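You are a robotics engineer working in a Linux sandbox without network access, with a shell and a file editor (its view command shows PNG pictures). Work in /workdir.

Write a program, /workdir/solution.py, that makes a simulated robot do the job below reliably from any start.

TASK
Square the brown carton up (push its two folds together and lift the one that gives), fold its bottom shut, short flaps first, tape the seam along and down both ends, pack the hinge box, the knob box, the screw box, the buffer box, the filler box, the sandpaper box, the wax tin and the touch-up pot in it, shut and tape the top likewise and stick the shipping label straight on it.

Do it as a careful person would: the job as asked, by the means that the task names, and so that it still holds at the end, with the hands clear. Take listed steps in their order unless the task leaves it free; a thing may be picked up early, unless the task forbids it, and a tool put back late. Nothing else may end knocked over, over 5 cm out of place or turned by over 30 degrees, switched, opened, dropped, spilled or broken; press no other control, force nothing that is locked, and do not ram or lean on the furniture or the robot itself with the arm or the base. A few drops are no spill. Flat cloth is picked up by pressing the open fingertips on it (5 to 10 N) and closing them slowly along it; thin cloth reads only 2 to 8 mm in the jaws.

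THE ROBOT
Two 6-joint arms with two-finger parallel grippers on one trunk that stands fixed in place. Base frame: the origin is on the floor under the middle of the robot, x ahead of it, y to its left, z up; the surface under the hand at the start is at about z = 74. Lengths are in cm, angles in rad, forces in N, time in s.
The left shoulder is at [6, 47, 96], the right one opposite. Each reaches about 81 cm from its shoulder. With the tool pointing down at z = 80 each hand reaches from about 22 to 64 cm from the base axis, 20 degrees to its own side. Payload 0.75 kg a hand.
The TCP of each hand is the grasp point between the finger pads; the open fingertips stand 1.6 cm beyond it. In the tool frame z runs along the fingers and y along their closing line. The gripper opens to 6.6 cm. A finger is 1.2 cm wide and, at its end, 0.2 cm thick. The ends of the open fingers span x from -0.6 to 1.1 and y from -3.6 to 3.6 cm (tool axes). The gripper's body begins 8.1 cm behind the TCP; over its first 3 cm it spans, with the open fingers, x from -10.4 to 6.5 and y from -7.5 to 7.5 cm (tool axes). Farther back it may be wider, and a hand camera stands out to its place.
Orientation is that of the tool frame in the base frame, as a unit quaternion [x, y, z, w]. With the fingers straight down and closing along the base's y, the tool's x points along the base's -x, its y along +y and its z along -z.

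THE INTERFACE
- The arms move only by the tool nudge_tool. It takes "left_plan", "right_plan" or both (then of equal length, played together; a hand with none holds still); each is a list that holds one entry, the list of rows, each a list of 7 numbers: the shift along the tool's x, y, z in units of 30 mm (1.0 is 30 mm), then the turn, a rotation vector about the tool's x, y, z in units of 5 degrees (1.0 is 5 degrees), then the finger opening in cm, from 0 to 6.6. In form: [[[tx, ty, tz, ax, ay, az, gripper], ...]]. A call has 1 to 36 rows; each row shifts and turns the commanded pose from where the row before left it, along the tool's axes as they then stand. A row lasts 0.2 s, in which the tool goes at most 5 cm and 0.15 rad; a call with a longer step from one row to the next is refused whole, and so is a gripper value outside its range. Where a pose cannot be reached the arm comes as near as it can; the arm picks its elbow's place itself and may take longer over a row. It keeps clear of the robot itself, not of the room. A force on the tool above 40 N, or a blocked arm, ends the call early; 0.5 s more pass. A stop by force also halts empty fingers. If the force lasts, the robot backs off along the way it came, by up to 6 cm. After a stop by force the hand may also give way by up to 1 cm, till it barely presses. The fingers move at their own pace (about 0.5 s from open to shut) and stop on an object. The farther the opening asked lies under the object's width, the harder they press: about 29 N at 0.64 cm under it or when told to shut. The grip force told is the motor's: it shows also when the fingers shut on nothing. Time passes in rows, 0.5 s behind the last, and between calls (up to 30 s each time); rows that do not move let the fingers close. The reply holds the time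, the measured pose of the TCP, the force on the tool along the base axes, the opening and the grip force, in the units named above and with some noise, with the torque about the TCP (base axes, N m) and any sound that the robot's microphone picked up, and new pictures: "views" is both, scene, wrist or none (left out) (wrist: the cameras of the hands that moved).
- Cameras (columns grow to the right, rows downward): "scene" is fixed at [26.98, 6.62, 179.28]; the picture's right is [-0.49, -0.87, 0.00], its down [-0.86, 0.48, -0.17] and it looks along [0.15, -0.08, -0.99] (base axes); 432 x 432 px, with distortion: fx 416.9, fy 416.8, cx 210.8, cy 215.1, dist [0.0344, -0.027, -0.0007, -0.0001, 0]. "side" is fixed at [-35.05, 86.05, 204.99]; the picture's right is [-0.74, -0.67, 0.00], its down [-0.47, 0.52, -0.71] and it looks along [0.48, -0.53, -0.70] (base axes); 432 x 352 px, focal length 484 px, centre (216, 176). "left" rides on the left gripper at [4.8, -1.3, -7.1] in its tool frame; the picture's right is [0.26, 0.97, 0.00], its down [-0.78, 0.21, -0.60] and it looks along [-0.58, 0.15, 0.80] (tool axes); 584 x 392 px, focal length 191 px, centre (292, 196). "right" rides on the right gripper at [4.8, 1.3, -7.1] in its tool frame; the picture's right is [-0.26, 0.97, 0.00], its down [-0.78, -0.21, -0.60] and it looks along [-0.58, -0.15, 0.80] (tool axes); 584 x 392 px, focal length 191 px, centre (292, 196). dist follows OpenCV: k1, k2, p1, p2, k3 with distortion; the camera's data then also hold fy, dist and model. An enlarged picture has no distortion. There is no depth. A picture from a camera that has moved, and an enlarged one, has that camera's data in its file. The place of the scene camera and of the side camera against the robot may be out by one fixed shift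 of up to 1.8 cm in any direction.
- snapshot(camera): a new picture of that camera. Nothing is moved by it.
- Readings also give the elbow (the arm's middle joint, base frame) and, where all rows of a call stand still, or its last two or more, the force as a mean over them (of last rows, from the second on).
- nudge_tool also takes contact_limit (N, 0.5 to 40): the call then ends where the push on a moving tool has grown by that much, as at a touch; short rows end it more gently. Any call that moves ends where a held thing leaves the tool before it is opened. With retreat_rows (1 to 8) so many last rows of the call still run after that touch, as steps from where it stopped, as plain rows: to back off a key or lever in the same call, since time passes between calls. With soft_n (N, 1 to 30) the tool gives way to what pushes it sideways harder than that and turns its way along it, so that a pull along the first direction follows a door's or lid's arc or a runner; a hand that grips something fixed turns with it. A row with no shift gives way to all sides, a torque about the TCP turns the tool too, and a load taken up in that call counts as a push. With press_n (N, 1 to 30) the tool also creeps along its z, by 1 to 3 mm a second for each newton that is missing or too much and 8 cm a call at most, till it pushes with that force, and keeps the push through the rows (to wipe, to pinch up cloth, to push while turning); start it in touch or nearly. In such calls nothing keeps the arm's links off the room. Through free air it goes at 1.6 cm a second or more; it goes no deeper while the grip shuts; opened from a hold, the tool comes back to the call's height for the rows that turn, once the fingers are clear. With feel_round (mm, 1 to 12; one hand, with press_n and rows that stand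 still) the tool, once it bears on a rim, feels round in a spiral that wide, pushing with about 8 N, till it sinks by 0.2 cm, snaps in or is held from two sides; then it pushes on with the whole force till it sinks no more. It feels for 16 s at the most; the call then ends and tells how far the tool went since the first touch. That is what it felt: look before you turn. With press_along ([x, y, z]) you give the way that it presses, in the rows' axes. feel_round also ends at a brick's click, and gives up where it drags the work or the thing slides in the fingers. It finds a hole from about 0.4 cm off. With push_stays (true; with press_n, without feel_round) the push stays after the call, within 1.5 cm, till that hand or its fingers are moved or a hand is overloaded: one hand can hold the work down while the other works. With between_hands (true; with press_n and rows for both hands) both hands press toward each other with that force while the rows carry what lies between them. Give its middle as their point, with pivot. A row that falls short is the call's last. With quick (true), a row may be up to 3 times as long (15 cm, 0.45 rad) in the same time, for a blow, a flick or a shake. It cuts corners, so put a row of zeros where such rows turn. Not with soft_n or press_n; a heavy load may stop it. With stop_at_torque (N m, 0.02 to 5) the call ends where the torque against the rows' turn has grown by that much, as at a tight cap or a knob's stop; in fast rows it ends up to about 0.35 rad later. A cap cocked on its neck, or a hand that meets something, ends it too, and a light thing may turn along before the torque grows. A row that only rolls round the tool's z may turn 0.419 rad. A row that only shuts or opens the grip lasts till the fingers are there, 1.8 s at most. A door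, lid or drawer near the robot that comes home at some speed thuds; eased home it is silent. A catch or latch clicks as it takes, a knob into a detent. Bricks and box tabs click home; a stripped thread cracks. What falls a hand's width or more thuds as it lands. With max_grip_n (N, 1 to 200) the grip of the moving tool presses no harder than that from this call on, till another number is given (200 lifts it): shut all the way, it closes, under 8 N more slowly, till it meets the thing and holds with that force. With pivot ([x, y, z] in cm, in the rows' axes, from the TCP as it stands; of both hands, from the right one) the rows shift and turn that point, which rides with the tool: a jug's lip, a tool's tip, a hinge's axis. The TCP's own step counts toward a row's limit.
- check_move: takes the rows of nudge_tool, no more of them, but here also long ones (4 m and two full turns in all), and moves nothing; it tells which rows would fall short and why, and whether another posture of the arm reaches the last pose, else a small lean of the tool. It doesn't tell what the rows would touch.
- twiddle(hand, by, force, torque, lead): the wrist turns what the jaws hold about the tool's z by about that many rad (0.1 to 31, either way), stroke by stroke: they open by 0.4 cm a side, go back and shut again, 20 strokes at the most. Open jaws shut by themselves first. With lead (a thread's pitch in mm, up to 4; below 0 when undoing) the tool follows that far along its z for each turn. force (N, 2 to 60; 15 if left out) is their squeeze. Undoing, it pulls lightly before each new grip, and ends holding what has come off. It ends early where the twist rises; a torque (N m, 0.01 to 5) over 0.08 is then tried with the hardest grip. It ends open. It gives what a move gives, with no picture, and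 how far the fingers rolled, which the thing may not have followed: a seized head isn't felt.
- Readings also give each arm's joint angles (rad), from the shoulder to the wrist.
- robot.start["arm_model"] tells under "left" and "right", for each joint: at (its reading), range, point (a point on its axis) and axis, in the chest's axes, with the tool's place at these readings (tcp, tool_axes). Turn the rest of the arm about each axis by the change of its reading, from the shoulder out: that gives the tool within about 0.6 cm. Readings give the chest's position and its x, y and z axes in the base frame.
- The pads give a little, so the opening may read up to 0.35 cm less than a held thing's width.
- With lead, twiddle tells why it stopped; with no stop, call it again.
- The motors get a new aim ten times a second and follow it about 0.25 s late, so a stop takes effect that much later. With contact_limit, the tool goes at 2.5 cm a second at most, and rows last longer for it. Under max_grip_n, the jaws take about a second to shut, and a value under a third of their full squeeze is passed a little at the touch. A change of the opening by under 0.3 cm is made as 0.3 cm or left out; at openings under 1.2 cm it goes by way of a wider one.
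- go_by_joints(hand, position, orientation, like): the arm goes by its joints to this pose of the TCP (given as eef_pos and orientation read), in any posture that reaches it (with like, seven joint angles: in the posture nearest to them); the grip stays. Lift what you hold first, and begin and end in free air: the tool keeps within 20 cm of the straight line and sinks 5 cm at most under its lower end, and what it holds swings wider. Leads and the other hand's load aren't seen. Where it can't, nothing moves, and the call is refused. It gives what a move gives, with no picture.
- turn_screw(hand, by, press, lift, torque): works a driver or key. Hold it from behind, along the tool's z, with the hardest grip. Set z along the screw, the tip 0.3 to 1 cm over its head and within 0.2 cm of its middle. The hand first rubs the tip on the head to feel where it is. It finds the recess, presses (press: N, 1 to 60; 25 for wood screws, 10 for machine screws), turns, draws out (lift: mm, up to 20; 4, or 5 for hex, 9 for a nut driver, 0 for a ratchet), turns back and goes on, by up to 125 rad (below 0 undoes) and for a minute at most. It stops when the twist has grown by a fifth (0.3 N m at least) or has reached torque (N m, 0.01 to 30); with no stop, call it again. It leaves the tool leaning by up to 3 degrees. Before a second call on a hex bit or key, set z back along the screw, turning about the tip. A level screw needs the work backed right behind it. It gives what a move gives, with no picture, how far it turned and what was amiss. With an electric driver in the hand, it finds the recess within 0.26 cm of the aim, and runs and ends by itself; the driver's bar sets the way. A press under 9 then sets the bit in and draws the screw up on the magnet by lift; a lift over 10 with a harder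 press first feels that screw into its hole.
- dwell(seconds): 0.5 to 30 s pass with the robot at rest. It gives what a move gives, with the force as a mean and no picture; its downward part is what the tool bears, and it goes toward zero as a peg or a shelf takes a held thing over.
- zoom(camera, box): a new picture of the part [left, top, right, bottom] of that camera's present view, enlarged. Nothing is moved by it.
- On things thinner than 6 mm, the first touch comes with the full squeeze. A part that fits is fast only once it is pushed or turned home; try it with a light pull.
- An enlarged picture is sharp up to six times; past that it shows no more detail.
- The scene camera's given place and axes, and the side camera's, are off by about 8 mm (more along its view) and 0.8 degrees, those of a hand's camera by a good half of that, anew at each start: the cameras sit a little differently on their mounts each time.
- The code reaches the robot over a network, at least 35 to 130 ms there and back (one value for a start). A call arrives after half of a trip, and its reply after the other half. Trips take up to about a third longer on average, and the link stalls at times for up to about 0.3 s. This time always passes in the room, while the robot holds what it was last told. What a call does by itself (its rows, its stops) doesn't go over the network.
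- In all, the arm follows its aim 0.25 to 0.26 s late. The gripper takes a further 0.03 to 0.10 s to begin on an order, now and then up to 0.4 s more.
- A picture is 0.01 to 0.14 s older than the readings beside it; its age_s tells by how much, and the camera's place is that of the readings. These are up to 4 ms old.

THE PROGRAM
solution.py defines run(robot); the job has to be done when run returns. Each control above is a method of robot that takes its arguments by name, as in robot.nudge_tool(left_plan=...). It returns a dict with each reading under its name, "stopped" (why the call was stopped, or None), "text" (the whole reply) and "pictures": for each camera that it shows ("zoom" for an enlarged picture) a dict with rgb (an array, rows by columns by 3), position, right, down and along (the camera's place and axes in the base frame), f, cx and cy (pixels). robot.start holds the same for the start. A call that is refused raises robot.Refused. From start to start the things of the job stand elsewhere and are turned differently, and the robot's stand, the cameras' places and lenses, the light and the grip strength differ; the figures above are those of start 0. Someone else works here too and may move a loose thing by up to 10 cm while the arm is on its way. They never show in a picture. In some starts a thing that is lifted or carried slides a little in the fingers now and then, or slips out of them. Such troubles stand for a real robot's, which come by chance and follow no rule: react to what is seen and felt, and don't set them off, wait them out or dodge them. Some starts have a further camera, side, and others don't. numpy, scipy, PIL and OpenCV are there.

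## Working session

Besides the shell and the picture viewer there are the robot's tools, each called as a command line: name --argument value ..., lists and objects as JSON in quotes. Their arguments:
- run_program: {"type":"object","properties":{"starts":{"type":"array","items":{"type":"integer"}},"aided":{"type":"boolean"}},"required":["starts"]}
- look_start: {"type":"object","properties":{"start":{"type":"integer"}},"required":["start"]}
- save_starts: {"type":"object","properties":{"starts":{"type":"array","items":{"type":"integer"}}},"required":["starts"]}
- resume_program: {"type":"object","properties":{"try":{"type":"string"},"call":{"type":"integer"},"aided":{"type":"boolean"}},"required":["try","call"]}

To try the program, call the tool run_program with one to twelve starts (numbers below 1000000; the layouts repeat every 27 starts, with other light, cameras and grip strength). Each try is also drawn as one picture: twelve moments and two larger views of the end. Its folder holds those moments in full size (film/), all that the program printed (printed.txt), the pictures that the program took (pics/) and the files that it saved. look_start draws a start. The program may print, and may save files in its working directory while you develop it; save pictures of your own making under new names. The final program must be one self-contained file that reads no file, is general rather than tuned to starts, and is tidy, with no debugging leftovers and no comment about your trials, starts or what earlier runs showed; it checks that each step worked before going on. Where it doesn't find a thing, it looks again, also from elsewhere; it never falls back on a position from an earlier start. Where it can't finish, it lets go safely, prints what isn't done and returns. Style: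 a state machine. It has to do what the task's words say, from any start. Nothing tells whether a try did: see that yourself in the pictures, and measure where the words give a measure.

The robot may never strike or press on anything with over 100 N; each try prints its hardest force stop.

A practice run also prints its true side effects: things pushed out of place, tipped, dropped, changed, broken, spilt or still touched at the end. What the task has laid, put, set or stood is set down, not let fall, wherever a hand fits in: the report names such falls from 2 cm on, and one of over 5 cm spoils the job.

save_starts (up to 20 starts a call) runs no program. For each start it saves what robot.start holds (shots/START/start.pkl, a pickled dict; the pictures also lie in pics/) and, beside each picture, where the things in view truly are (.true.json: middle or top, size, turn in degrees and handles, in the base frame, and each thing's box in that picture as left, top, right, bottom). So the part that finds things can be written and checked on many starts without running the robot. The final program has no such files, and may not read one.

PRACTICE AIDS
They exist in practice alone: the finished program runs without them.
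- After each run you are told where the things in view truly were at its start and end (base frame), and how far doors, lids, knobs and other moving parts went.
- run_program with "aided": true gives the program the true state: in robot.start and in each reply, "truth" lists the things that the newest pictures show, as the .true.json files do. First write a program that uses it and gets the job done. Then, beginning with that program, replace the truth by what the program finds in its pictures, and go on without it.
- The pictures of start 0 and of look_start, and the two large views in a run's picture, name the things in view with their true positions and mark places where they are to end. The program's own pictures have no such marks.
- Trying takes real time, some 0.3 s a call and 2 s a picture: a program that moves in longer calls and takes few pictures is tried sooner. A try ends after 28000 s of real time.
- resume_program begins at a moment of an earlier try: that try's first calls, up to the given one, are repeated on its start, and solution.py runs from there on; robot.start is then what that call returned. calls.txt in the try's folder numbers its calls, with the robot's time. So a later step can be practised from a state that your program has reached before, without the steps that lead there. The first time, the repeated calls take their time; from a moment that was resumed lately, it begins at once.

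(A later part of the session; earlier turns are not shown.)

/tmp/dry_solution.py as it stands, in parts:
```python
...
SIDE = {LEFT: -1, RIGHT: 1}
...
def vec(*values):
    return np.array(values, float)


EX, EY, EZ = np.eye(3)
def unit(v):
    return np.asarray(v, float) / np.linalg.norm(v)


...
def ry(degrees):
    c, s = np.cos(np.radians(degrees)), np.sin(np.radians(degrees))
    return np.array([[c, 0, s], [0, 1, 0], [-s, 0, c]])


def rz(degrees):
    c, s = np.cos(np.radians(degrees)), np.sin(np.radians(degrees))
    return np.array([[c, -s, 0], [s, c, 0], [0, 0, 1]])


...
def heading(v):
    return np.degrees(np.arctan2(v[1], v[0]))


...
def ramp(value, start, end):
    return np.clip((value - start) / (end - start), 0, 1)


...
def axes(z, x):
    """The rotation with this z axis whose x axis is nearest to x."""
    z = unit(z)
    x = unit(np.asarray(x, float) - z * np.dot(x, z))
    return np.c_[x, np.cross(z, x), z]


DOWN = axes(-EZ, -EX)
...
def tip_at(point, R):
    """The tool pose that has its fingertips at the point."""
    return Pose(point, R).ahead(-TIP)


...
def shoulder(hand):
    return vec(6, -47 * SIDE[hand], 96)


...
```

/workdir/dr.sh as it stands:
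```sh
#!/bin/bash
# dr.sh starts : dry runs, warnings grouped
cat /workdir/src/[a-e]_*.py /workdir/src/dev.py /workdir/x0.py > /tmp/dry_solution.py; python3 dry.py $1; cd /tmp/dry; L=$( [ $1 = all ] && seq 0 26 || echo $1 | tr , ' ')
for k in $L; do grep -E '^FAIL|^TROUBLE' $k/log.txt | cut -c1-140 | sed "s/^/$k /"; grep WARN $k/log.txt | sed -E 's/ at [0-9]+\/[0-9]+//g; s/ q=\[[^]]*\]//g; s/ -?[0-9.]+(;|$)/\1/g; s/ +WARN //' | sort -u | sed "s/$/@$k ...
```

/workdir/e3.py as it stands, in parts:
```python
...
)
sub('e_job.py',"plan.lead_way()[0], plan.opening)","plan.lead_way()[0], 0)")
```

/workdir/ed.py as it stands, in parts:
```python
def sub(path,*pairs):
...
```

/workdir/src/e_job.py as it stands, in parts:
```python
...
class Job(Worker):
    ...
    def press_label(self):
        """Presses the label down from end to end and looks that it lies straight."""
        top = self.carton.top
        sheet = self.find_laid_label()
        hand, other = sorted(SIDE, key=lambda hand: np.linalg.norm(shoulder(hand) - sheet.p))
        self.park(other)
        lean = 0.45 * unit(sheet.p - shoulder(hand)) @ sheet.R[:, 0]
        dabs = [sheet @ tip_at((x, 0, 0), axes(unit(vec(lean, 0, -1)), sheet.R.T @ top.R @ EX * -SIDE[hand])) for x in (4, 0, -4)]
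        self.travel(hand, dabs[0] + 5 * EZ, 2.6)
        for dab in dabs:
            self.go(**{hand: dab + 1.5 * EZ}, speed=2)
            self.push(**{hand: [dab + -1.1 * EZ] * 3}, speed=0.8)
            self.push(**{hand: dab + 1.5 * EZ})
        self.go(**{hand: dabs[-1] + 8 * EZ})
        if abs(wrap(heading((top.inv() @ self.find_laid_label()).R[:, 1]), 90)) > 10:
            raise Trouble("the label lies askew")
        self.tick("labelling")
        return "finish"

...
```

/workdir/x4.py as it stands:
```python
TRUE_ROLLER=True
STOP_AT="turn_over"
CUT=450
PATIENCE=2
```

```bash
cd /workdir; cat > e1.py <<'E'
from ed import *
sub('e_job.py','''        lean = 0.45 * unit(sheet.p - shoulder(hand)) @ sheet.R[:, 0]
        dabs = [sheet @ tip_at((x, 0, 0), axes(unit(vec(lean, 0, -1)), sheet.R.T @ top.R @ EX * -SIDE[hand])) for x in (4, 0, -4)]
''','''        reach = sheet.p - shoulder(hand)
        R = rz(heading(reach)) @ ry(-24 * ramp(np.hypot(*reach[:2]), 53, 59)) @ DOWN
        dabs = [tip_at(sheet @ vec(x, 0, 0), R) for x in (4, 0, -4)]
''')
E
python3 e1.py; ./dr.sh 11,3 | grep -v stow: ; grep -A12 "STATE press_label" /tmp/dry/11/log.txt | cut -c1-150; ./mk.sh x4.py
```

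```text
fetch_gun:2283 right/tape gun: 11
shove:2486 right/carton: 11
stand:2222 left/robot's stand: 3
take_label:2473 right/shipping label: 11 3
STATE press_label 346 t 775
STATE finish 360 t 800
END done 361 t 803 []
```

run_program --starts '[327,331,332,340,348,165,148,350,305,317,170,128]' --aided true

```text
start 327: the program ran to its end; ended at 374 s after 217 calls; force stops 0; side effects: none; picture: runs/099_start327/film.png
truly, at the start (base frame, cm): brown carton middle [36.4, -2.0, 74.2], turned -87.0 degrees; hinge box middle [32.7, 17.6, 75.8], turned -41.0 degrees; brown carton inside top [31.9, -2.3, 82.8], turned -87.0 degrees; knob box middle [35.3, 30.6, 76.0], turned 110.0 degrees; screw box middle [41.1, 19.9, 75.4], turned 84.0 degrees; buffer box middle [48.2, 21.7, 75.1], turned -13.0 degrees; filler box middle [61.9, 7.3, 75.1], turned -67.0 degrees; sandpaper box middle [45.5, 33.6, 75.2], turned 173.0 degrees; wax tin middle [61.7, -6.9, 75.3], turned 124.0 degrees; touch-up pot middle [60.0, 35.7, 76.0], turned -13.0 degrees; shipping label middle [68.3, -30.5, 81.5], turned -102.0 degrees; end rail middle [39.0, 42.5, 84.3], turned -90.0 degrees; brown carton left wall middle [36.2, 1.5, 74.9], turned to 2.0 degrees (shut 90.0, open 0.0); middle rail middle [45.5, 42.5, 84.3], turned -90.0 degrees; brown carton front bottom flap middle [27.0, -2.6, 74.2], turned to 0.0 degrees (shut 90.0, open 0.0); brown carton left bottom flap middle [27.2, 1.0, 74.9], turned to 0.0 degrees (shut 90.0, open 0.0)
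truly, at the end (base frame, cm): brown carton middle [30.4, -15.1, 87.6], turned -38.0 degrees; hinge box middle [56.8, 27.6, 75.8], turned -21.0 degrees; brown carton inside top [35.6, -8.2, 92.1], turned -38.0 degrees; knob box middle [35.3, 30.6, 76.0], turned 110.0 degrees; screw box middle [41.1, 19.9, 75.4], turned 84.0 degrees; buffer box middle [48.2, 21.7, 75.1], turned -13.0 degrees; filler box middle [61.9, 7.3, 75.1], turned -67.0 degrees; sandpaper box middle [45.5, 33.6, 75.2], turned 173.0 degrees; wax tin middle [61.7, -6.9, 75.3], turned 124.0 degrees; touch-up pot middle [60.0, 35.7, 76.0], turned -13.0 degrees; shipping label middle [68.3, -30.5, 81.5], turned -102.0 degrees; brown carton left bottom flap middle [29.5, -3.6, 91.3], turned to 104.4 degrees (shut 90.0, open 0.0); brown carton left wall middle [26.3, -1.0, 87.6], turned to 87.7 degrees (shut 90.0, open 0.0); brown carton front bottom flap middle [33.0, -11.7, 92.7], turned to 90.2 degrees (shut 90.0, open 0.0); brown carton back bottom flap middle [38.8, -5.2, 92.7], turned to 90.6 degrees (shut 90.0, open 0.0); brown carton left top flap middle [26.3, -1.0, 78.7], turned to -0.0 degrees (shut 90.0, open 0.0)
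truly, parts that move: brown carton left wall turns from 90 (shut) to 0 (open) degrees: 2 at the start, 2 to 91 on the way, 87.7 at the end; brown carton front bottom flap turns from 90 (shut) to 0 (open) degrees: 0 at the start, -1.4 to 90.3 on the way, 90.2 at the end; brown carton left bottom flap turns from 90 (shut) to 0 (open) degrees: 0 at the start, -1.2 to 172 on the way, 104.4 at the end; brown carton back bottom flap turns from 90 (shut) to 0 (open) degrees: 0 at the start, -2.5 to 90.6 on the way, 90.6 at the end; brown carton back wall turns from 90 (shut) to 0 (open) degrees: 178 at the start, 45 to 178 on the way, 92.3 at the end; brown carton right bottom flap turns from 90 (shut) to 0 (open) degrees: -0 at the start, -0 to 172 on the way, 104.4 at the end; brown carton right wall turns from 90 (shut) to 0 (open) degrees: 2 at the start, 2 to 135 on the way, 87.7 at the end; brown carton right top flap turns from 90 (shut) to 0 (open) degrees: -0 at the start, -0 to -0 on the way, -0 at the end

start 331: the program ran to its end; ended at 421 s after 223 calls; force stops 0; side effects: none; picture: runs/099_start331/film.png
truly, at the start (base frame, cm): brown carton middle [42.2, 0.3, 74.2], turned -74.0 degrees; hinge box middle [41.8, 24.3, 75.8], turned -117.0 degrees; brown carton inside top [38.0, -0.9, 82.8], turned -74.0 degrees; knob box middle [33.5, 30.2, 76.0], turned -86.0 degrees; screw box middle [66.4, 22.1, 75.4], turned -13.0 degrees; buffer box middle [65.8, 11.8, 75.1], turned 99.0 degrees; filler box middle [61.5, 36.7, 75.1], turned -67.0 degrees; sandpaper box middle [33.3, 37.8, 75.2], turned 0.0 degrees; wax tin middle [55.0, 18.7, 75.3], turned 57.0 degrees; touch-up pot middle [53.1, 27.0, 76.0], turned 51.0 degrees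; shipping label middle [72.2, -22.4, 81.5], turned -75.0 degrees; end rail middle [44.0, 47.5, 84.3], turned -90.0 degrees; brown carton left wall middle [41.3, 3.7, 74.9], turned to 2.0 degrees (shut 90.0, open 0.0); pin hinge middle [35.5, 44.7, 76.0], turned -90.0 degrees; middle rail middle [50.5, 47.5, 84.3], turned -90.0 degrees; brown carton left bottom flap middle [32.6, 1.2, 74.9], turned to 0.0 degrees (shut 90.0, open 0.0)
truly, at the end (base frame, cm): brown carton middle [32.9, -14.8, 87.6], turned -37.0 degrees; hinge box middle [41.8, 24.3, 75.8], turned -117.0 degrees; brown carton inside top [38.2, -7.9, 92.1], turned -37.0 degrees; knob box middle [33.5, 30.2, 76.0], turned -86.0 degrees; screw box middle [66.4, 22.1, 75.4], turned -13.0 degrees; buffer box middle [65.8, 11.8, 75.1], turned 99.0 degrees; filler box middle [61.5, 36.7, 75.1], turned -67.0 degrees; sandpaper box middle [33.3, 37.8, 75.2], turned 0.0 degrees; wax tin middle [55.0, 18.7, 75.3], turned 57.0 degrees; touch-up pot middle [53.1, 27.0, 76.0], turned 51.0 degrees; shipping label middle [72.2, -22.4, 81.5], turned -75.0 degrees; brown carton left bottom flap middle [31.9, -3.4, 91.0], turned to 108.1 degrees (shut 90.0, open 0.0); brown carton left wall middle [28.8, -0.7, 87.6], turned to 87.6 degrees (shut 90.0, open 0.0); brown carton front bottom flap middle [35.6, -11.4, 92.7], turned to 90.3 degrees (shut 90.0, open 0.0); brown carton back bottom flap middle [41.4, -4.9, 92.7], turned to 90.7 degrees (shut 90.0, open 0.0); brown carton left top flap middle [28.8, -0.7, 78.7], turned to -0.0 degrees (shut 90.0, open 0.0)
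truly, parts that move: brown carton left wall turns from 90 (shut) to 0 (open) degrees: 2 at the start, 2 to 91 on the way, 87.6 at the end; brown carton left bottom flap turns from 90 (shut) to 0 (open) degrees: 0 at the start, 0 to 172 on the way, 108.1 at the end; brown carton back bottom flap turns from 90 (shut) to 0 (open) degrees: 0 at the start, -2.6 to 90.7 on the way, 90.7 at the end; brown carton right bottom flap turns from 90 (shut) to 0 (open) degrees: -0 at the start, -0 to 172 on the way, 108.7 at the end; brown carton front bottom flap turns from 90 (shut) to 0 (open) degrees: 0 at the start, 0 to 90.4 on the way, 90.3 at the end; brown carton back wall turns from 90 (shut) to 0 (open) degrees: 178 at the start, 45 to 178 on the way, 92.4 at the end; brown carton right wall turns from 90 (shut) to 0 (open) degrees: 2 at the start, 2 to 135 on the way, 87.6 at the end; brown carton right top flap turns from 90 (shut) to 0 (open) degrees: -0 at the start, -0 to -0 on the way, -0 at the end

start 332: the program ran to its end; ended at 462 s after 273 calls; force stops 0; side effects: kit gun is still touched; picture: runs/099_start332/film.png
truly, at the start (base frame, cm): brown carton middle [44.8, -1.9, 74.2], turned -85.0 degrees; hinge box middle [32.7, 13.5, 75.8], turned -7.0 degrees; brown carton inside top [40.3, -2.3, 82.8], turned -85.0 degrees; knob box middle [31.6, 23.3, 76.0], turned -139.0 degrees; screw box middle [47.7, 19.2, 75.4], turned -98.0 degrees; buffer box middle [41.1, 22.5, 75.1], turned 90.0 degrees; filler box middle [61.3, 35.6, 75.1], turned -143.0 degrees; sandpaper box middle [62.2, 8.1, 75.2], turned -87.0 degrees; wax tin middle [58.6, 25.3, 75.3], turned -154.0 degrees; touch-up pot middle [49.1, 28.5, 76.0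], turned 159.0 degrees; shipping label middle [66.2, -26.2, 81.5], turned -94.0 degrees; end rail middle [39.0, 42.5, 84.3], turned -90.0 degrees; middle rail middle [45.5, 42.5, 84.3], turned -90.0 degrees; end rail middle [52.0, 42.5, 84.3], turned -90.0 degrees; pin hinge middle [30.5, 39.7, 76.0], turned -90.0 degrees; brown carton front bottom flap middle [35.4, -2.8, 74.2], turned to 0.0 degrees (shut 90.0, open 0.0)
truly, at the end (base frame, cm): brown carton middle [28.8, -14.3, 87.6], turned -38.0 degrees; hinge box middle [27.8, 30.3, 75.8], turned -66.0 degrees; brown carton inside top [34.2, -7.4, 92.1], turned -38.0 degrees; knob box middle [39.7, 32.3, 76.0], turned 127.0 degrees; screw box middle [47.7, 19.2, 75.4], turned -98.0 degrees; buffer box middle [41.1, 22.5, 75.1], turned 90.0 degrees; filler box middle [61.3, 35.6, 75.1], turned -143.0 degrees; sandpaper box middle [62.2, 8.1, 75.2], turned -87.0 degrees; wax tin middle [58.6, 25.3, 75.3], turned -154.0 degrees; touch-up pot middle [49.1, 28.5, 76.0], turned 159.0 degrees; shipping label middle [66.2, -26.2, 81.5], turned -94.0 degrees; red tape gun middle [31.0, -4.2, 112.9], turned -12.0 degrees; brown carton left bottom flap middle [28.0, -2.9, 91.2], turned to 104.5 degrees (shut 90.0, open 0.0); brown carton back bottom flap middle [37.4, -4.4, 92.7], turned to 90.6 degrees (shut 90.0, open 0.0); brown carton left wall middle [24.8, -0.2, 87.6], turned to 87.7 degrees (shut 90.0, open 0.0); brown carton back wall middle [40.0, -1.0, 87.6], turned to 92.3 degrees (shut 90.0, open 0.0)
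truly, parts that move: brown carton front bottom flap turns from 90 (shut) to 0 (open) degrees: 0 at the start, -1.4 to 90 on the way, 90 at the end; brown carton back bottom flap turns from 90 (shut) to 0 (open) degrees: 0 at the start, -2.5 to 90.6 on the way, 90.6 at the end; brown carton right bottom flap turns from 90 (shut) to 0 (open) degrees: -0 at the start, -0 to 172 on the way, 104.6 at the end; brown carton left bottom flap turns from 90 (shut) to 0 (open) degrees: 0 at the start, 0 to 172 on the way, 104.5 at the end; brown carton back wall turns from 90 (shut) to 0 (open) degrees: 178 at the start, 45 to 178 on the way, 92.3 at the end; brown carton right wall turns from 90 (shut) to 0 (open) degrees: 2 at the start, 2 to 135 on the way, 87.7 at the end; brown carton back top flap turns from 90 (shut) to 0 (open) degrees: 0 at the start, 0 to 0.1 on the way, 0.1 at the end; brown carton left wall turns from 90 (shut) to 0 (open) degrees: 2 at the start, 2 to 90.9 on the way, 87.7 at the end

start 340: the program ran to its end; ended at 398 s after 227 calls; force stops 0; side effects: none; picture: runs/099_start340/film.png
truly, at the start (base frame, cm): brown carton middle [41.0, 6.5, 74.2], turned -90.0 degrees; hinge box middle [37.0, 22.6, 75.8], turned 178.0 degrees; brown carton inside top [36.5, 6.5, 82.8], turned -90.0 degrees; knob box middle [37.1, 32.0, 76.0], turned 6.0 degrees; screw box middle [62.1, 19.1, 75.4], turned -79.0 degrees; buffer box middle [48.1, 25.7, 75.1], turned -146.0 degrees; filler box middle [59.9, 10.2, 75.1], turned 68.0 degrees; sandpaper box middle [44.3, 43.3, 75.2], turned -147.0 degrees; wax tin middle [61.0, 30.0, 75.3], turned -62.0 degrees; touch-up pot middle [58.3, 44.8, 76.0], turned 82.0 degrees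; shipping label middle [65.5, -18.0, 81.5], turned -90.0 degrees; end rail middle [39.0, 52.5, 84.3], turned -90.0 degrees; middle rail middle [45.5, 52.5, 84.3], turned -90.0 degrees; end rail middle [52.0, 52.5, 84.3], turned -90.0 degrees; brown carton back bottom flap middle [31.6, -10.5, 75.2], turned to 0.0 degrees (shut 90.0, open 0.0); brown carton back wall middle [41.0, -10.5, 75.2], turned to 178.0 degrees (shut 90.0, open 0.0)
truly, at the end (base frame, cm): brown carton middle [30.3, -14.9, 87.6], turned -38.0 degrees; hinge box middle [50.5, 36.4, 75.8], turned 166.0 degrees; brown carton inside top [35.7, -8.1, 92.1], turned -38.0 degrees; knob box middle [35.4, 37.9, 76.0], turned -17.0 degrees; screw box middle [62.1, 19.1, 75.4], turned -79.0 degrees; buffer box middle [48.1, 25.7, 75.1], turned -146.0 degrees; filler box middle [59.9, 10.2, 75.1], turned 68.0 degrees; sandpaper box middle [44.3, 43.3, 75.2], turned -147.0 degrees; wax tin middle [61.0, 30.0, 75.3], turned -62.0 degrees; touch-up pot middle [58.3, 44.8, 76.0], turned 82.0 degrees; shipping label middle [65.5, -18.0, 81.5], turned -90.0 degrees; brown carton left wall middle [26.4, -0.7, 87.6], turned to 87.6 degrees (shut 90.0, open 0.0); brown carton left bottom flap middle [29.5, -3.4, 91.0], turned to 107.9 degrees (shut 90.0, open 0.0); brown carton front bottom flap middle [33.0, -11.5, 92.7], turned to 90.4 degrees (shut 90.0, open 0.0); brown carton right bottom flap middle [42.4, -13.2, 90.9], turned to 108.7 degrees (shut 90.0, open 0.0); brown carton back bottom flap middle [38.9, -5.1, 92.7], turned to 90.7 degrees (shut 90.0, open 0.0)
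truly, parts that move: brown carton back bottom flap turns from 90 (shut) to 0 (open) degrees: 0 at the start, -2.5 to 90.8 on the way, 90.7 at the end; brown carton back wall turns from 90 (shut) to 0 (open) degrees: 178 at the start, 45 to 178 on the way, 92.4 at the end; brown carton left bottom flap turns from 90 (shut) to 0 (open) degrees: 0 at the start, 0 to 172 on the way, 107.9 at the end; brown carton right bottom flap turns from 90 (shut) to 0 (open) degrees: -0 at the start, -0 to 172 on the way, 108.7 at the end; brown carton front bottom flap turns from 90 (shut) to 0 (open) degrees: 0 at the start, 0 to 90.5 on the way, 90.4 at the end; brown carton left wall turns from 90 (shut) to 0 (open) degrees: 2 at the start, 2 to 91.7 on the way, 87.6 at the end; brown carton left top flap turns from 90 (shut) to 0 (open) degrees: 0 at the start, 0 to 0 on the way, 0 at the end; brown carton front top flap turns from 90 (shut) to 0 (open) degrees: 0 at the start, -0.6 to 0 on the way, -0.6 at the end

start 348: the program ran to its end; ended at 429 s after 238 calls; force stops 0; side effects: none; picture: runs/099_start348/film.png
truly, at the start (base frame, cm): brown carton middle [36.1, -1.8, 74.2], turned -88.0 degrees; hinge box middle [30.8, 29.7, 75.8], turned -81.0 degrees; brown carton inside top [31.7, -2.0, 82.8], turned -88.0 degrees; knob box middle [37.0, 19.9, 76.0], turned 69.0 degrees; screw box middle [52.2, 19.0, 75.4], turned 61.0 degrees; buffer box middle [61.3, 38.7, 75.1], turned -147.0 degrees; filler box middle [55.9, 27.8, 75.1], turned 38.0 degrees; sandpaper box middle [39.2, 37.6, 75.2], turned 168.0 degrees; wax tin middle [57.7, -7.6, 75.3], turned -118.0 degrees; touch-up pot middle [63.8, 10.8, 76.0], turned -63.0 degrees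; shipping label middle [63.0, -21.1, 81.5], turned -108.0 degrees; brown carton left wall middle [36.0, 1.7, 74.9], turned to 2.0 degrees (shut 90.0, open 0.0); brown carton left bottom flap middle [27.0, 1.3, 74.9], turned to 0.0 degrees (shut 90.0, open 0.0); brown carton front bottom flap middle [26.7, -2.2, 74.2], turned to 0.0 degrees (shut 90.0, open 0.0); brown carton left top flap middle [45.0, 2.1, 74.9], turned to 0.0 degrees (shut 90.0, open 0.0); brown carton front top flap middle [45.5, -1.4, 74.2], turned to 0.0 degrees (shut 90.0, open 0.0)
truly, at the end (base frame, cm): brown carton middle [30.4, -15.6, 87.6], turned -38.0 degrees; hinge box middle [30.8, 29.7, 75.8], turned -81.0 degrees; brown carton inside top [35.8, -8.8, 92.1], turned -38.0 degrees; knob box middle [43.0, 22.6, 76.0], turned -33.0 degrees; screw box middle [52.2, 19.0, 75.4], turned 61.0 degrees; buffer box middle [61.3, 38.7, 75.1], turned -147.0 degrees; filler box middle [55.9, 27.8, 75.1], turned 38.0 degrees; sandpaper box middle [39.2, 37.6, 75.2], turned 168.0 degrees; wax tin middle [57.7, -7.6, 75.3], turned -118.0 degrees; touch-up pot middle [63.8, 10.8, 76.0], turned -63.0 degrees; shipping label middle [63.0, -21.1, 81.5], turned -108.0 degrees; brown carton left bottom flap middle [29.6, -4.2, 91.2], turned to 104.7 degrees (shut 90.0, open 0.0); brown carton left wall middle [26.4, -1.5, 87.6], turned to 87.7 degrees (shut 90.0, open 0.0); brown carton front bottom flap middle [33.1, -12.2, 92.7], turned to 90.0 degrees (shut 90.0, open 0.0); brown carton back bottom flap middle [39.0, -5.7, 92.7], turned to 90.6 degrees (shut 90.0, open 0.0); brown carton left top flap middle [26.4, -1.5, 78.7], turned to -0.0 degrees (shut 90.0, open 0.0)
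truly, parts that move: brown carton left wall turns from 90 (shut) to 0 (open) degrees: 2 at the start, 2 to 92 on the way, 87.7 at the end; brown carton left bottom flap turns from 90 (shut) to 0 (open) degrees: 0 at the start, -1.1 to 172 on the way, 104.7 at the end; brown carton front bottom flap turns from 90 (shut) to 0 (open) degrees: 0 at the start, 0 to 90.1 on the way, 90 at the end; brown carton left top flap turns from 90 (shut) to 0 (open) degrees: 0 at the start, 0 to 0 on the way, -0 at the end; brown carton front top flap turns from 90 (shut) to 0 (open) degrees: 0 at the start, 0 to 0.3 on the way, 0.3 at the end; brown carton back bottom flap turns from 90 (shut) to 0 (open) degrees: 0 at the start, -2.5 to 90.6 on the way, 90.6 at the end; brown carton back wall turns from 90 (shut) to 0 (open) degrees: 178 at the start, 45 to 178 on the way, 92.3 at the end; brown carton right top flap turns from 90 (shut) to 0 (open) degrees: -0 at the start, -0 to -0 on the way, -0 at the end

start 165: the program ran to its end; ended at 522 s after 324 calls; force stops 0; side effects: kit gun is still touched; picture: runs/099_start165/film.png
truly, at the start (base frame, cm): brown carton middle [36.4, -2.0, 74.2], turned -87.0 degrees; hinge box middle [32.6, 17.6, 75.8], turned -41.0 degrees; brown carton inside top [31.9, -2.3, 82.8], turned -87.0 degrees; knob box middle [35.3, 30.6, 76.0], turned 110.0 degrees; screw box middle [41.1, 20.0, 75.4], turned 84.0 degrees; buffer box middle [48.2, 21.7, 75.1], turned -13.0 degrees; filler box middle [61.9, 7.4, 75.1], turned -67.0 degrees; sandpaper box middle [45.5, 33.6, 75.2], turned 173.0 degrees; wax tin middle [61.7, -6.9, 75.3], turned 124.0 degrees; touch-up pot middle [60.0, 35.8, 76.0], turned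 -13.0 degrees; shipping label middle [68.3, -30.4, 81.5], turned -102.0 degrees; brown carton back wall middle [37.4, -19.0, 75.2], turned to 178.0 degrees (shut 90.0, open 0.0); brown carton left wall middle [36.2, 1.5, 74.9], turned to 2.0 degrees (shut 90.0, open 0.0); brown carton front bottom flap middle [27.0, -2.6, 74.2], turned to 0.0 degrees (shut 90.0, open 0.0); brown carton back bottom flap middle [28.0, -19.5, 75.2], turned to 0.0 degrees (shut 90.0, open 0.0); brown carton left bottom flap middle [27.2, 1.0, 74.9], turned to 0.0 degrees (shut 90.0, open 0.0)
truly, at the end (base frame, cm): brown carton middle [30.7, -15.6, 87.6], turned -37.0 degrees; hinge box middle [57.1, 27.3, 75.8], turned -22.0 degrees; brown carton inside top [36.0, -8.8, 92.1], turned -37.0 degrees; knob box middle [35.3, 30.6, 76.0], turned 110.0 degrees; screw box middle [41.1, 20.0, 75.4], turned 84.0 degrees; buffer box middle [48.2, 21.7, 75.1], turned -13.0 degrees; filler box middle [61.9, 7.4, 75.1], turned -67.0 degrees; sandpaper box middle [45.5, 33.6, 75.2], turned 173.0 degrees; wax tin middle [61.7, -6.9, 75.3], turned 124.0 degrees; touch-up pot middle [60.0, 35.8, 76.0], turned -13.0 degrees; shipping label middle [68.3, -30.4, 81.5], turned -102.0 degrees; red tape gun middle [33.3, -5.8, 113.6], turned 7.0 degrees; brown carton left bottom flap middle [29.8, -4.2, 91.3], turned to 104.4 degrees (shut 90.0, open 0.0); brown carton back bottom flap middle [39.2, -5.7, 92.7], turned to 90.6 degrees (shut 90.0, open 0.0); brown carton left wall middle [26.6, -1.5, 87.6], turned to 87.7 degrees (shut 90.0, open 0.0); brown carton back wall middle [41.8, -2.3, 87.6], turned to 92.3 degrees (shut 90.0, open 0.0)
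truly, parts that move: brown carton back wall turns from 90 (shut) to 0 (open) degrees: 178 at the start, 45 to 178 on the way, 92.3 at the end; brown carton left wall turns from 90 (shut) to 0 (open) degrees: 2 at the start, 2 to 90.8 on the way, 87.7 at the end; brown carton front bottom flap turns from 90 (shut) to 0 (open) degrees: 0 at the start, -1.4 to 90.6 on the way, 90.2 at the end; brown carton back bottom flap turns from 90 (shut) to 0 (open) degrees: 0 at the start, -2.5 to 90.6 on the way, 90.6 at the end; brown carton left bottom flap turns from 90 (shut) to 0 (open) degrees: 0 at the start, -1.2 to 172 on the way, 104.4 at the end; brown carton right bottom flap turns from 90 (shut) to 0 (open) degrees: -0 at the start, -0 to 172 on the way, 104.6 at the end; brown carton right wall turns from 90 (shut) to 0 (open) degrees: 2 at the start, 2 to 135 on the way, 87.7 at the end; brown carton right top flap turns from 90 (shut) to 0 (open) degrees: -0 at the start, -0 to -0 on the way, -0 at the end

start 148: the program ran to its end; ended at 433 s after 237 calls; force stops 0; side effects: none; picture: runs/099_start148/film.png
truly, at the start (base frame, cm): brown carton middle [41.0, -13.5, 74.2], turned -90.0 degrees; hinge box middle [31.5, 6.5, 75.8], turned -87.0 degrees; brown carton inside top [36.5, -13.5, 82.8], turned -90.0 degrees; knob box middle [45.9, 24.0, 76.0], turned -177.0 degrees; screw box middle [40.0, 6.5, 75.4], turned -92.0 degrees; buffer box middle [40.4, 14.0, 75.1], turned 61.0 degrees; filler box middle [64.7, 18.9, 75.1], turned -102.0 degrees; sandpaper box middle [56.9, 17.6, 75.2], turned 157.0 degrees; wax tin middle [57.8, -1.7, 75.3], turned -89.0 degrees; touch-up pot middle [57.1, 8.9, 76.0], turned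 -59.0 degrees; shipping label middle [65.5, -38.0, 81.5], turned -90.0 degrees; end rail middle [39.0, 32.5, 84.3], turned -90.0 degrees; middle rail middle [45.5, 32.5, 84.3], turned -90.0 degrees; brown carton back bottom flap middle [31.6, -30.5, 75.2], turned to 0.0 degrees (shut 90.0, open 0.0); brown carton back wall middle [41.0, -30.5, 75.2], turned to 178.0 degrees (shut 90.0, open 0.0); brown carton front bottom flap middle [31.6, -13.5, 74.2], turned to 0.0 degrees (shut 90.0, open 0.0)
truly, at the end (base frame, cm): brown carton middle [30.1, -14.4, 87.6], turned -38.0 degrees; hinge box middle [62.9, 33.2, 75.8], turned 166.0 degrees; brown carton inside top [35.5, -7.6, 92.1], turned -38.0 degrees; knob box middle [45.9, 24.0, 76.0], turned -177.0 degrees; screw box middle [60.0, 42.3, 75.4], turned 175.0 degrees; buffer box middle [40.4, 14.0, 75.1], turned 61.0 degrees; filler box middle [64.7, 18.9, 75.1], turned -102.0 degrees; sandpaper box middle [56.9, 17.6, 75.2], turned 157.0 degrees; wax tin middle [57.8, -1.7, 75.3], turned -89.0 degrees; touch-up pot middle [57.1, 8.9, 76.0], turned -59.0 degrees; shipping label middle [65.5, -38.0, 81.5], turned -90.0 degrees; brown carton left bottom flap middle [29.4, -3.0, 91.2], turned to 104.6 degrees (shut 90.0, open 0.0); brown carton left wall middle [26.2, -0.2, 87.6], turned to 87.8 degrees (shut 90.0, open 0.0); brown carton front bottom flap middle [32.8, -11.0, 92.7], turned to 90.4 degrees (shut 90.0, open 0.0); brown carton right bottom flap middle [42.1, -12.7, 91.2], turned to 104.7 degrees (shut 90.0, open 0.0); brown carton back bottom flap middle [38.7, -4.6, 92.7], turned to 90.6 degrees (shut 90.0, open 0.0)
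truly, parts that move: brown carton back bottom flap turns from 90 (shut) to 0 (open) degrees: 0 at the start, -2.5 to 90.7 on the way, 90.6 at the end; brown carton back wall turns from 90 (shut) to 0 (open) degrees: 178 at the start, 45 to 178 on the way, 92.2 at the end; brown carton front bottom flap turns from 90 (shut) to 0 (open) degrees: 0 at the start, -1.4 to 90.7 on the way, 90.4 at the end; brown carton left bottom flap turns from 90 (shut) to 0 (open) degrees: 0 at the start, 0 to 172 on the way, 104.6 at the end; brown carton left wall turns from 90 (shut) to 0 (open) degrees: 2 at the start, 2 to 92.9 on the way, 87.8 at the end; brown carton back top flap turns from 90 (shut) to 0 (open) degrees: 0 at the start, 0 to 0 on the way, 0 at the end; brown carton left top flap turns from 90 (shut) to 0 (open) degrees: 0 at the start, 0 to 0 on the way, -0 at the end; brown carton front top flap turns from 90 (shut) to 0 (open) degrees: 0 at the start, 0 to 0.1 on the way, 0.1 at the end

start 350: the program ran to its end; ended at 345 s after 205 calls; force stops 0; side effects: none; picture: runs/099_start350/film.png
truly, at the start (base frame, cm): brown carton middle [41.0, 6.5, 74.2], turned -90.0 degrees; hinge box middle [31.1, 32.2, 75.8], turned 166.0 degrees; brown carton inside top [36.5, 6.5, 82.8], turned -90.0 degrees; knob box middle [32.8, 42.3, 76.0], turned -80.0 degrees; screw box middle [46.2, 28.0, 75.4], turned -4.0 degrees; buffer box middle [62.8, 19.3, 75.1], turned 115.0 degrees; filler box middle [64.3, 8.0, 75.1], turned 42.0 degrees; sandpaper box middle [48.6, 42.9, 75.2], turned 95.0 degrees; wax tin middle [55.0, 21.6, 75.3], turned 7.0 degrees; touch-up pot middle [60.3, 36.2, 76.0], turned -81.0 degrees; shipping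 label middle [65.5, -18.0, 81.5], turned -90.0 degrees; middle rail middle [45.5, 52.5, 84.3], turned -90.0 degrees; end rail middle [39.0, 52.5, 84.3], turned -90.0 degrees; end rail middle [52.0, 52.5, 84.3], turned -90.0 degrees; rail rack middle [45.5, 52.5, 75.4], turned -90.0 degrees; pin hinge middle [30.5, 49.7, 76.0], turned -90.0 degrees
truly, at the end (base frame, cm): brown carton middle [30.4, -15.5, 87.6], turned -35.0 degrees; hinge box middle [31.1, 32.2, 75.8], turned 166.0 degrees; brown carton inside top [35.4, -8.4, 92.1], turned -35.0 degrees; knob box middle [32.8, 42.3, 76.0], turned -80.0 degrees; screw box middle [46.2, 28.0, 75.4], turned -4.0 degrees; buffer box middle [62.8, 19.3, 75.1], turned 115.0 degrees; filler box middle [64.3, 8.0, 75.1], turned 42.0 degrees; sandpaper box middle [48.6, 42.9, 75.2], turned 95.0 degrees; wax tin middle [55.0, 21.6, 75.3], turned 7.0 degrees; touch-up pot middle [60.3, 36.2, 76.0], turned -81.0 degrees; shipping label middle [65.5, -18.0, 81.5], turned -90.0 degrees; brown carton left bottom flap middle [29.0, -4.1, 91.3], turned to 104.3 degrees (shut 90.0, open 0.0); brown carton left wall middle [25.7, -1.6, 87.6], turned to 87.7 degrees (shut 90.0, open 0.0); brown carton front bottom flap middle [32.9, -12.0, 92.7], turned to 90.3 degrees (shut 90.0, open 0.0); brown carton right bottom flap middle [42.3, -13.1, 91.2], turned to 104.4 degrees (shut 90.0, open 0.0); brown carton back bottom flap middle [38.4, -5.2, 92.7], turned to 90.6 degrees (shut 90.0, open 0.0)
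truly, parts that move: brown carton left bottom flap turns from 90 (shut) to 0 (open) degrees: 0 at the start, 0 to 172 on the way, 104.3 at the end; brown carton back bottom flap turns from 90 (shut) to 0 (open) degrees: 0 at the start, -2.5 to 90.6 on the way, 90.6 at the end; brown carton right bottom flap turns from 90 (shut) to 0 (open) degrees: -0 at the start, -0 to 172 on the way, 104.4 at the end; brown carton front bottom flap turns from 90 (shut) to 0 (open) degrees: 0 at the start, 0 to 90.6 on the way, 90.3 at the end; brown carton left wall turns from 90 (shut) to 0 (open) degrees: 2 at the start, 2 to 91.7 on the way, 87.7 at the end; brown carton back wall turns from 90 (shut) to 0 (open) degrees: 178 at the start, 45 to 178 on the way, 92.3 at the end; brown carton left top flap turns from 90 (shut) to 0 (open) degrees: 0 at the start, 0 to 0 on the way, -0 at the end; brown carton front top flap turns from 90 (shut) to 0 (open) degrees: 0 at the start, 0 to 0.2 on the way, 0.2 at the end

start 305: the program ran to its end; ended at 399 s after 237 calls; force stops 0; side effects: none; picture: runs/099_start305/film.png
truly, at the start (base frame, cm): brown carton middle [44.8, -1.9, 74.2], turned -85.0 degrees; hinge box middle [32.7, 13.5, 75.8], turned -7.0 degrees; brown carton inside top [40.3, -2.3, 82.8], turned -85.0 degrees; knob box middle [31.6, 23.3, 76.0], turned -139.0 degrees; screw box middle [47.7, 19.2, 75.4], turned -98.0 degrees; buffer box middle [41.1, 22.5, 75.1], turned 90.0 degrees; filler box middle [61.3, 35.6, 75.1], turned -143.0 degrees; sandpaper box middle [62.2, 8.1, 75.2], turned -87.0 degrees; wax tin middle [58.6, 25.3, 75.3], turned -154.0 degrees; touch-up pot middle [49.1, 28.5, 76.0], turned 159.0 degrees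; shipping label middle [66.2, -26.2, 81.5], turned -94.0 degrees; end rail middle [39.0, 42.5, 84.3], turned -90.0 degrees; middle rail middle [45.5, 42.5, 84.3], turned -90.0 degrees; pin hinge middle [30.5, 39.7, 76.0], turned -90.0 degrees; end rail middle [52.0, 42.5, 84.3], turned -90.0 degrees; brown carton front bottom flap middle [35.4, -2.8, 74.2], turned to 0.0 degrees (shut 90.0, open 0.0)
truly, at the end (base frame, cm): brown carton middle [30.6, -14.8, 87.6], turned -38.0 degrees; hinge box middle [27.7, 30.7, 75.8], turned -66.0 degrees; brown carton inside top [35.9, -7.9, 92.1], turned -38.0 degrees; knob box middle [39.8, 32.2, 76.0], turned -53.0 degrees; screw box middle [47.7, 19.2, 75.4], turned -98.0 degrees; buffer box middle [41.1, 22.5, 75.1], turned 90.0 degrees; filler box middle [61.3, 35.6, 75.1], turned -143.0 degrees; sandpaper box middle [62.2, 8.1, 75.2], turned -87.0 degrees; wax tin middle [58.6, 25.3, 75.3], turned -154.0 degrees; touch-up pot middle [49.1, 28.5, 76.0], turned 159.0 degrees; shipping label middle [66.2, -26.2, 81.5], turned -94.0 degrees; brown carton left bottom flap middle [29.7, -3.2, 91.2], turned to 104.6 degrees (shut 90.0, open 0.0); brown carton left wall middle [26.5, -0.6, 87.6], turned to 88.6 degrees (shut 90.0, open 0.0); brown carton front bottom flap middle [33.3, -11.4, 92.7], turned to 90.3 degrees (shut 90.0, open 0.0); brown carton right bottom flap middle [42.5, -12.8, 91.2], turned to 104.8 degrees (shut 90.0, open 0.0); brown carton back bottom flap middle [38.9, -4.7, 92.7], turned to 90.8 degrees (shut 90.0, open 0.0)
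truly, parts that move: brown carton front bottom flap turns from 90 (shut) to 0 (open) degrees: 0 at the start, -1.4 to 90.6 on the way, 90.3 at the end; brown carton back bottom flap turns from 90 (shut) to 0 (open) degrees: 0 at the start, -3 to 90.8 on the way, 90.8 at the end; brown carton right bottom flap turns from 90 (shut) to 0 (open) degrees: -0 at the start, -0 to 172 on the way, 104.8 at the end; brown carton left bottom flap turns from 90 (shut) to 0 (open) degrees: 0 at the start, -1.5 to 172 on the way, 104.6 at the end; brown carton back wall turns from 90 (shut) to 0 (open) degrees: 178 at the start, 45 to 178 on the way, 91.4 at the end; brown carton right wall turns from 90 (shut) to 0 (open) degrees: 2 at the start, 2 to 135 on the way, 88.6 at the end; brown carton back top flap turns from 90 (shut) to 0 (open) degrees: 0 at the start, 0 to 0.1 on the way, 0.1 at the end; brown carton left top flap turns from 90 (shut) to 0 (open) degrees: 0 at the start, 0 to 0 on the way, 0 at the end

start 317: the program ran to its end; ended at 469 s after 259 calls; force stops 0; side effects: kit gun is still touched; picture: runs/099_start317/film.png
truly, at the start (base frame, cm): brown carton middle [50.9, -4.2, 74.2], turned -92.0 degrees; hinge box middle [36.2, 17.1, 75.8], turned -97.0 degrees; brown carton inside top [46.4, -4.0, 82.8], turned -92.0 degrees; knob box middle [29.5, 28.4, 76.0], turned 119.0 degrees; screw box middle [45.9, 24.8, 75.4], turned -104.0 degrees; buffer box middle [29.4, 2.6, 75.1], turned -45.0 degrees; filler box middle [45.3, 12.4, 75.1], turned 8.0 degrees; sandpaper box middle [53.2, 28.4, 75.2], turned -94.0 degrees; wax tin middle [63.0, 23.6, 75.3], turned -58.0 degrees; touch-up pot middle [55.3, 17.7, 76.0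], turned 18.0 degrees; shipping label middle [72.2, -26.4, 81.5], turned -120.0 degrees; brown carton front bottom flap middle [41.5, -3.9, 74.2], turned to 0.0 degrees (shut 90.0, open 0.0); brown carton left bottom flap middle [42.0, -0.4, 74.9], turned to 0.0 degrees (shut 90.0, open 0.0); brown carton back bottom flap middle [40.9, -20.8, 75.2], turned to 0.0 degrees (shut 90.0, open 0.0); brown carton left wall middle [51.0, -0.7, 74.9], turned to 2.0 degrees (shut 90.0, open 0.0); brown carton back wall middle [50.3, -21.2, 75.2], turned to 178.0 degrees (shut 90.0, open 0.0)
truly, at the end (base frame, cm): brown carton middle [30.1, -15.7, 87.6], turned -38.0 degrees; hinge box middle [37.8, 22.0, 75.8], turned 142.0 degrees; brown carton inside top [35.4, -8.8, 92.1], turned -38.0 degrees; knob box middle [29.5, 28.4, 76.0], turned 119.0 degrees; screw box middle [45.9, 24.8, 75.4], turned -104.0 degrees; buffer box middle [61.5, 40.2, 75.1], turned 173.0 degrees; filler box middle [39.2, 30.9, 75.1], turned -56.0 degrees; sandpaper box middle [53.2, 28.4, 75.2], turned -94.0 degrees; wax tin middle [63.0, 23.6, 75.3], turned -58.0 degrees; touch-up pot middle [55.3, 17.7, 76.0], turned 18.0 degrees; shipping label middle [72.2, -26.4, 81.5], turned -120.0 degrees; red tape gun middle [30.9, -5.3, 113.6], turned -35.0 degrees; brown carton left bottom flap middle [29.2, -4.3, 91.2], turned to 104.4 degrees (shut 90.0, open 0.0); brown carton back bottom flap middle [38.6, -5.8, 92.7], turned to 90.6 degrees (shut 90.0, open 0.0); brown carton left wall middle [26.0, -1.6, 87.6], turned to 87.7 degrees (shut 90.0, open 0.0); brown carton back wall middle [41.2, -2.4, 87.6], turned to 92.3 degrees (shut 90.0, open 0.0)
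truly, parts that move: brown carton front bottom flap turns from 90 (shut) to 0 (open) degrees: 0 at the start, 0 to 90.3 on the way, 90.2 at the end; brown carton left bottom flap turns from 90 (shut) to 0 (open) degrees: 0 at the start, 0 to 172 on the way, 104.4 at the end; brown carton back bottom flap turns from 90 (shut) to 0 (open) degrees: 0 at the start, -2.5 to 90.6 on the way, 90.6 at the end; brown carton left wall turns from 90 (shut) to 0 (open) degrees: 2 at the start, 2 to 99.8 on the way, 87.7 at the end; brown carton back wall turns from 90 (shut) to 0 (open) degrees: 178 at the start, 45 to 178 on the way, 92.3 at the end; brown carton right wall turns from 90 (shut) to 0 (open) degrees: 2 at the start, 2 to 135 on the way, 88 at the end; brown carton back top flap turns from 90 (shut) to 0 (open) degrees: 0 at the start, 0 to 0.1 on the way, 0.1 at the end; brown carton right bottom flap turns from 90 (shut) to 0 (open) degrees: -0 at the start, -0 to 172 on the way, 104.5 at the end

start 170: the program ran to its end; ended at 411 s after 237 calls; force stops 0; side effects: none; picture: runs/099_start170/film.png
truly, at the start (base frame, cm): brown carton middle [44.8, -2.0, 74.2], turned -85.0 degrees; hinge box middle [32.7, 13.5, 75.8], turned -7.0 degrees; brown carton inside top [40.3, -2.4, 82.8], turned -85.0 degrees; knob box middle [31.6, 23.3, 76.0], turned -139.0 degrees; screw box middle [47.7, 19.2, 75.4], turned -98.0 degrees; buffer box middle [41.1, 22.5, 75.1], turned 90.0 degrees; filler box middle [61.3, 35.6, 75.1], turned -143.0 degrees; sandpaper box middle [62.2, 8.1, 75.2], turned -87.0 degrees; wax tin middle [58.6, 25.3, 75.3], turned -154.0 degrees; touch-up pot middle [49.1, 28.5, 76.0], turned 159.0 degrees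; shipping label middle [66.2, -26.3, 81.5], turned -94.0 degrees; brown carton front bottom flap middle [35.4, -2.8, 74.2], turned to 0.0 degrees (shut 90.0, open 0.0); brown carton left bottom flap middle [35.5, 0.7, 74.9], turned to 0.0 degrees (shut 90.0, open 0.0); brown carton left wall middle [44.5, 1.5, 74.9], turned to 2.0 degrees (shut 90.0, open 0.0); brown carton back bottom flap middle [36.9, -19.7, 75.2], turned to 0.0 degrees (shut 90.0, open 0.0); brown carton back wall middle [46.3, -18.9, 75.2], turned to 178.0 degrees (shut 90.0, open 0.0)
truly, at the end (base frame, cm): brown carton middle [29.7, -14.6, 87.6], turned -37.0 degrees; hinge box middle [27.8, 30.4, 75.8], turned -67.0 degrees; brown carton inside top [34.9, -7.7, 92.1], turned -37.0 degrees; knob box middle [39.7, 32.4, 76.0], turned 127.0 degrees; screw box middle [47.7, 19.2, 75.4], turned -98.0 degrees; buffer box middle [41.1, 22.5, 75.1], turned 90.0 degrees; filler box middle [61.3, 35.6, 75.1], turned -143.0 degrees; sandpaper box middle [62.2, 8.1, 75.2], turned -87.0 degrees; wax tin middle [58.6, 25.3, 75.3], turned -154.0 degrees; touch-up pot middle [49.1, 28.5, 76.0], turned 159.0 degrees; shipping label middle [66.2, -26.3, 81.5], turned -94.0 degrees; brown carton front bottom flap middle [32.3, -11.1, 92.7], turned to 90.2 degrees (shut 90.0, open 0.0); brown carton left bottom flap middle [28.7, -3.1, 91.2], turned to 104.6 degrees (shut 90.0, open 0.0); brown carton left wall middle [25.4, -0.5, 87.6], turned to 88.2 degrees (shut 90.0, open 0.0); brown carton right bottom flap middle [41.6, -12.5, 91.2], turned to 104.6 degrees (shut 90.0, open 0.0); brown carton right wall middle [44.9, -15.2, 87.6], turned to 88.2 degrees (shut 90.0, open 0.0)
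truly, parts that move: brown carton front bottom flap turns from 90 (shut) to 0 (open) degrees: 0 at the start, -1.3 to 90.6 on the way, 90.2 at the end; brown carton left bottom flap turns from 90 (shut) to 0 (open) degrees: 0 at the start, -0.3 to 172 on the way, 104.6 at the end; brown carton left wall turns from 90 (shut) to 0 (open) degrees: 2 at the start, 2 to 91.1 on the way, 88.2 at the end; brown carton back bottom flap turns from 90 (shut) to 0 (open) degrees: 0 at the start, -3.4 to 90.7 on the way, 90.7 at the end; brown carton back wall turns from 90 (shut) to 0 (open) degrees: 178 at the start, 45 to 178 on the way, 91.8 at the end; brown carton right bottom flap turns from 90 (shut) to 0 (open) degrees: -0 at the start, -0 to 172 on the way, 104.6 at the end; brown carton right wall turns from 90 (shut) to 0 (open) degrees: 2 at the start, 2 to 135 on the way, 88.2 at the end; brown carton back top flap turns from 90 (shut) to 0 (open) degrees: 0 at the start, 0 to 0.1 on the way, 0.1 at the end

start 128: the program ran to its end; ended at 465 s after 253 calls; force stops 0; side effects: none; picture: runs/099_start128/film.png
truly, at the start (base frame, cm): brown carton middle [50.9, -4.2, 74.2], turned -92.0 degrees; hinge box middle [36.2, 17.1, 75.8], turned -97.0 degrees; brown carton inside top [46.4, -4.0, 82.8], turned -92.0 degrees; knob box middle [29.5, 28.4, 76.0], turned 119.0 degrees; screw box middle [45.9, 24.8, 75.4], turned -104.0 degrees; buffer box middle [29.4, 2.6, 75.1], turned -45.0 degrees; filler box middle [45.3, 12.4, 75.1], turned 8.0 degrees; sandpaper box middle [53.2, 28.4, 75.2], turned -94.0 degrees; wax tin middle [63.0, 23.6, 75.3], turned -58.0 degrees; touch-up pot middle [55.3, 17.7, 76.0], turned 18.0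 degrees; shipping label middle [72.2, -26.4, 81.5], turned -120.0 degrees; end rail middle [39.0, 42.5, 84.3], turned -90.0 degrees; middle rail middle [45.5, 42.5, 84.3], turned -90.0 degrees; end rail middle [52.0, 42.5, 84.3], turned -90.0 degrees; pin hinge middle [30.5, 39.7, 76.0], turned -90.0 degrees; brown carton left bottom flap middle [42.0, -0.4, 74.9], turned to 0.0 degrees (shut 90.0, open 0.0)
truly, at the end (base frame, cm): brown carton middle [30.6, -15.7, 87.6], turned -36.0 degrees; hinge box middle [36.2, 17.1, 75.8], turned -97.0 degrees; brown carton inside top [35.8, -8.7, 92.1], turned -36.0 degrees; knob box middle [29.5, 28.4, 76.0], turned 119.0 degrees; screw box middle [45.9, 24.8, 75.4], turned -104.0 degrees; buffer box middle [61.8, 40.0, 75.1], turned -8.0 degrees; filler box middle [38.1, 30.9, 75.1], turned -28.0 degrees; sandpaper box middle [53.2, 28.4, 75.2], turned -94.0 degrees; wax tin middle [63.0, 23.6, 75.3], turned -58.0 degrees; touch-up pot middle [55.3, 17.7, 76.0], turned 18.0 degrees; shipping label middle [72.2, -26.4, 81.5], turned -120.0 degrees; red tape gun middle [48.7, -39.7, 76.9], turned -9.0 degrees; brown carton right wall middle [45.9, -16.1, 87.6], turned to 87.7 degrees (shut 90.0, open 0.0); brown carton right top flap middle [45.9, -16.1, 78.7], turned to -0.0 degrees (shut 90.0, open 0.0); brown carton right bottom flap middle [42.6, -13.5, 91.2], turned to 105.4 degrees (shut 90.0, open 0.0); brown carton front top flap middle [30.7, -15.6, 78.3], turned to 0.6 degrees (shut 90.0, open 0.0)
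truly, parts that move: brown carton left bottom flap turns from 90 (shut) to 0 (open) degrees: 0 at the start, 0 to 172 on the way, 104.7 at the end; brown carton back bottom flap turns from 90 (shut) to 0 (open) degrees: 0 at the start, -2.6 to 90.7 on the way, 90.6 at the end; brown carton right bottom flap turns from 90 (shut) to 0 (open) degrees: -0 at the start, -0 to 172 on the way, 105.4 at the end; brown carton front bottom flap turns from 90 (shut) to 0 (open) degrees: 0 at the start, 0 to 90.1 on the way, 90.1 at the end; brown carton right wall turns from 90 (shut) to 0 (open) degrees: 2 at the start, 2 to 135 on the way, 87.7 at the end; brown carton back top flap turns from 90 (shut) to 0 (open) degrees: 0 at the start, 0 to 0.1 on the way, 0.1 at the end; brown carton back wall turns from 90 (shut) to 0 (open) degrees: 178 at the start, 45 to 178 on the way, 92.3 at the end; brown carton left wall turns from 90 (shut) to 0 (open) degrees: 2 at the start, 2 to 91.7 on the way, 87.7 at the end
```

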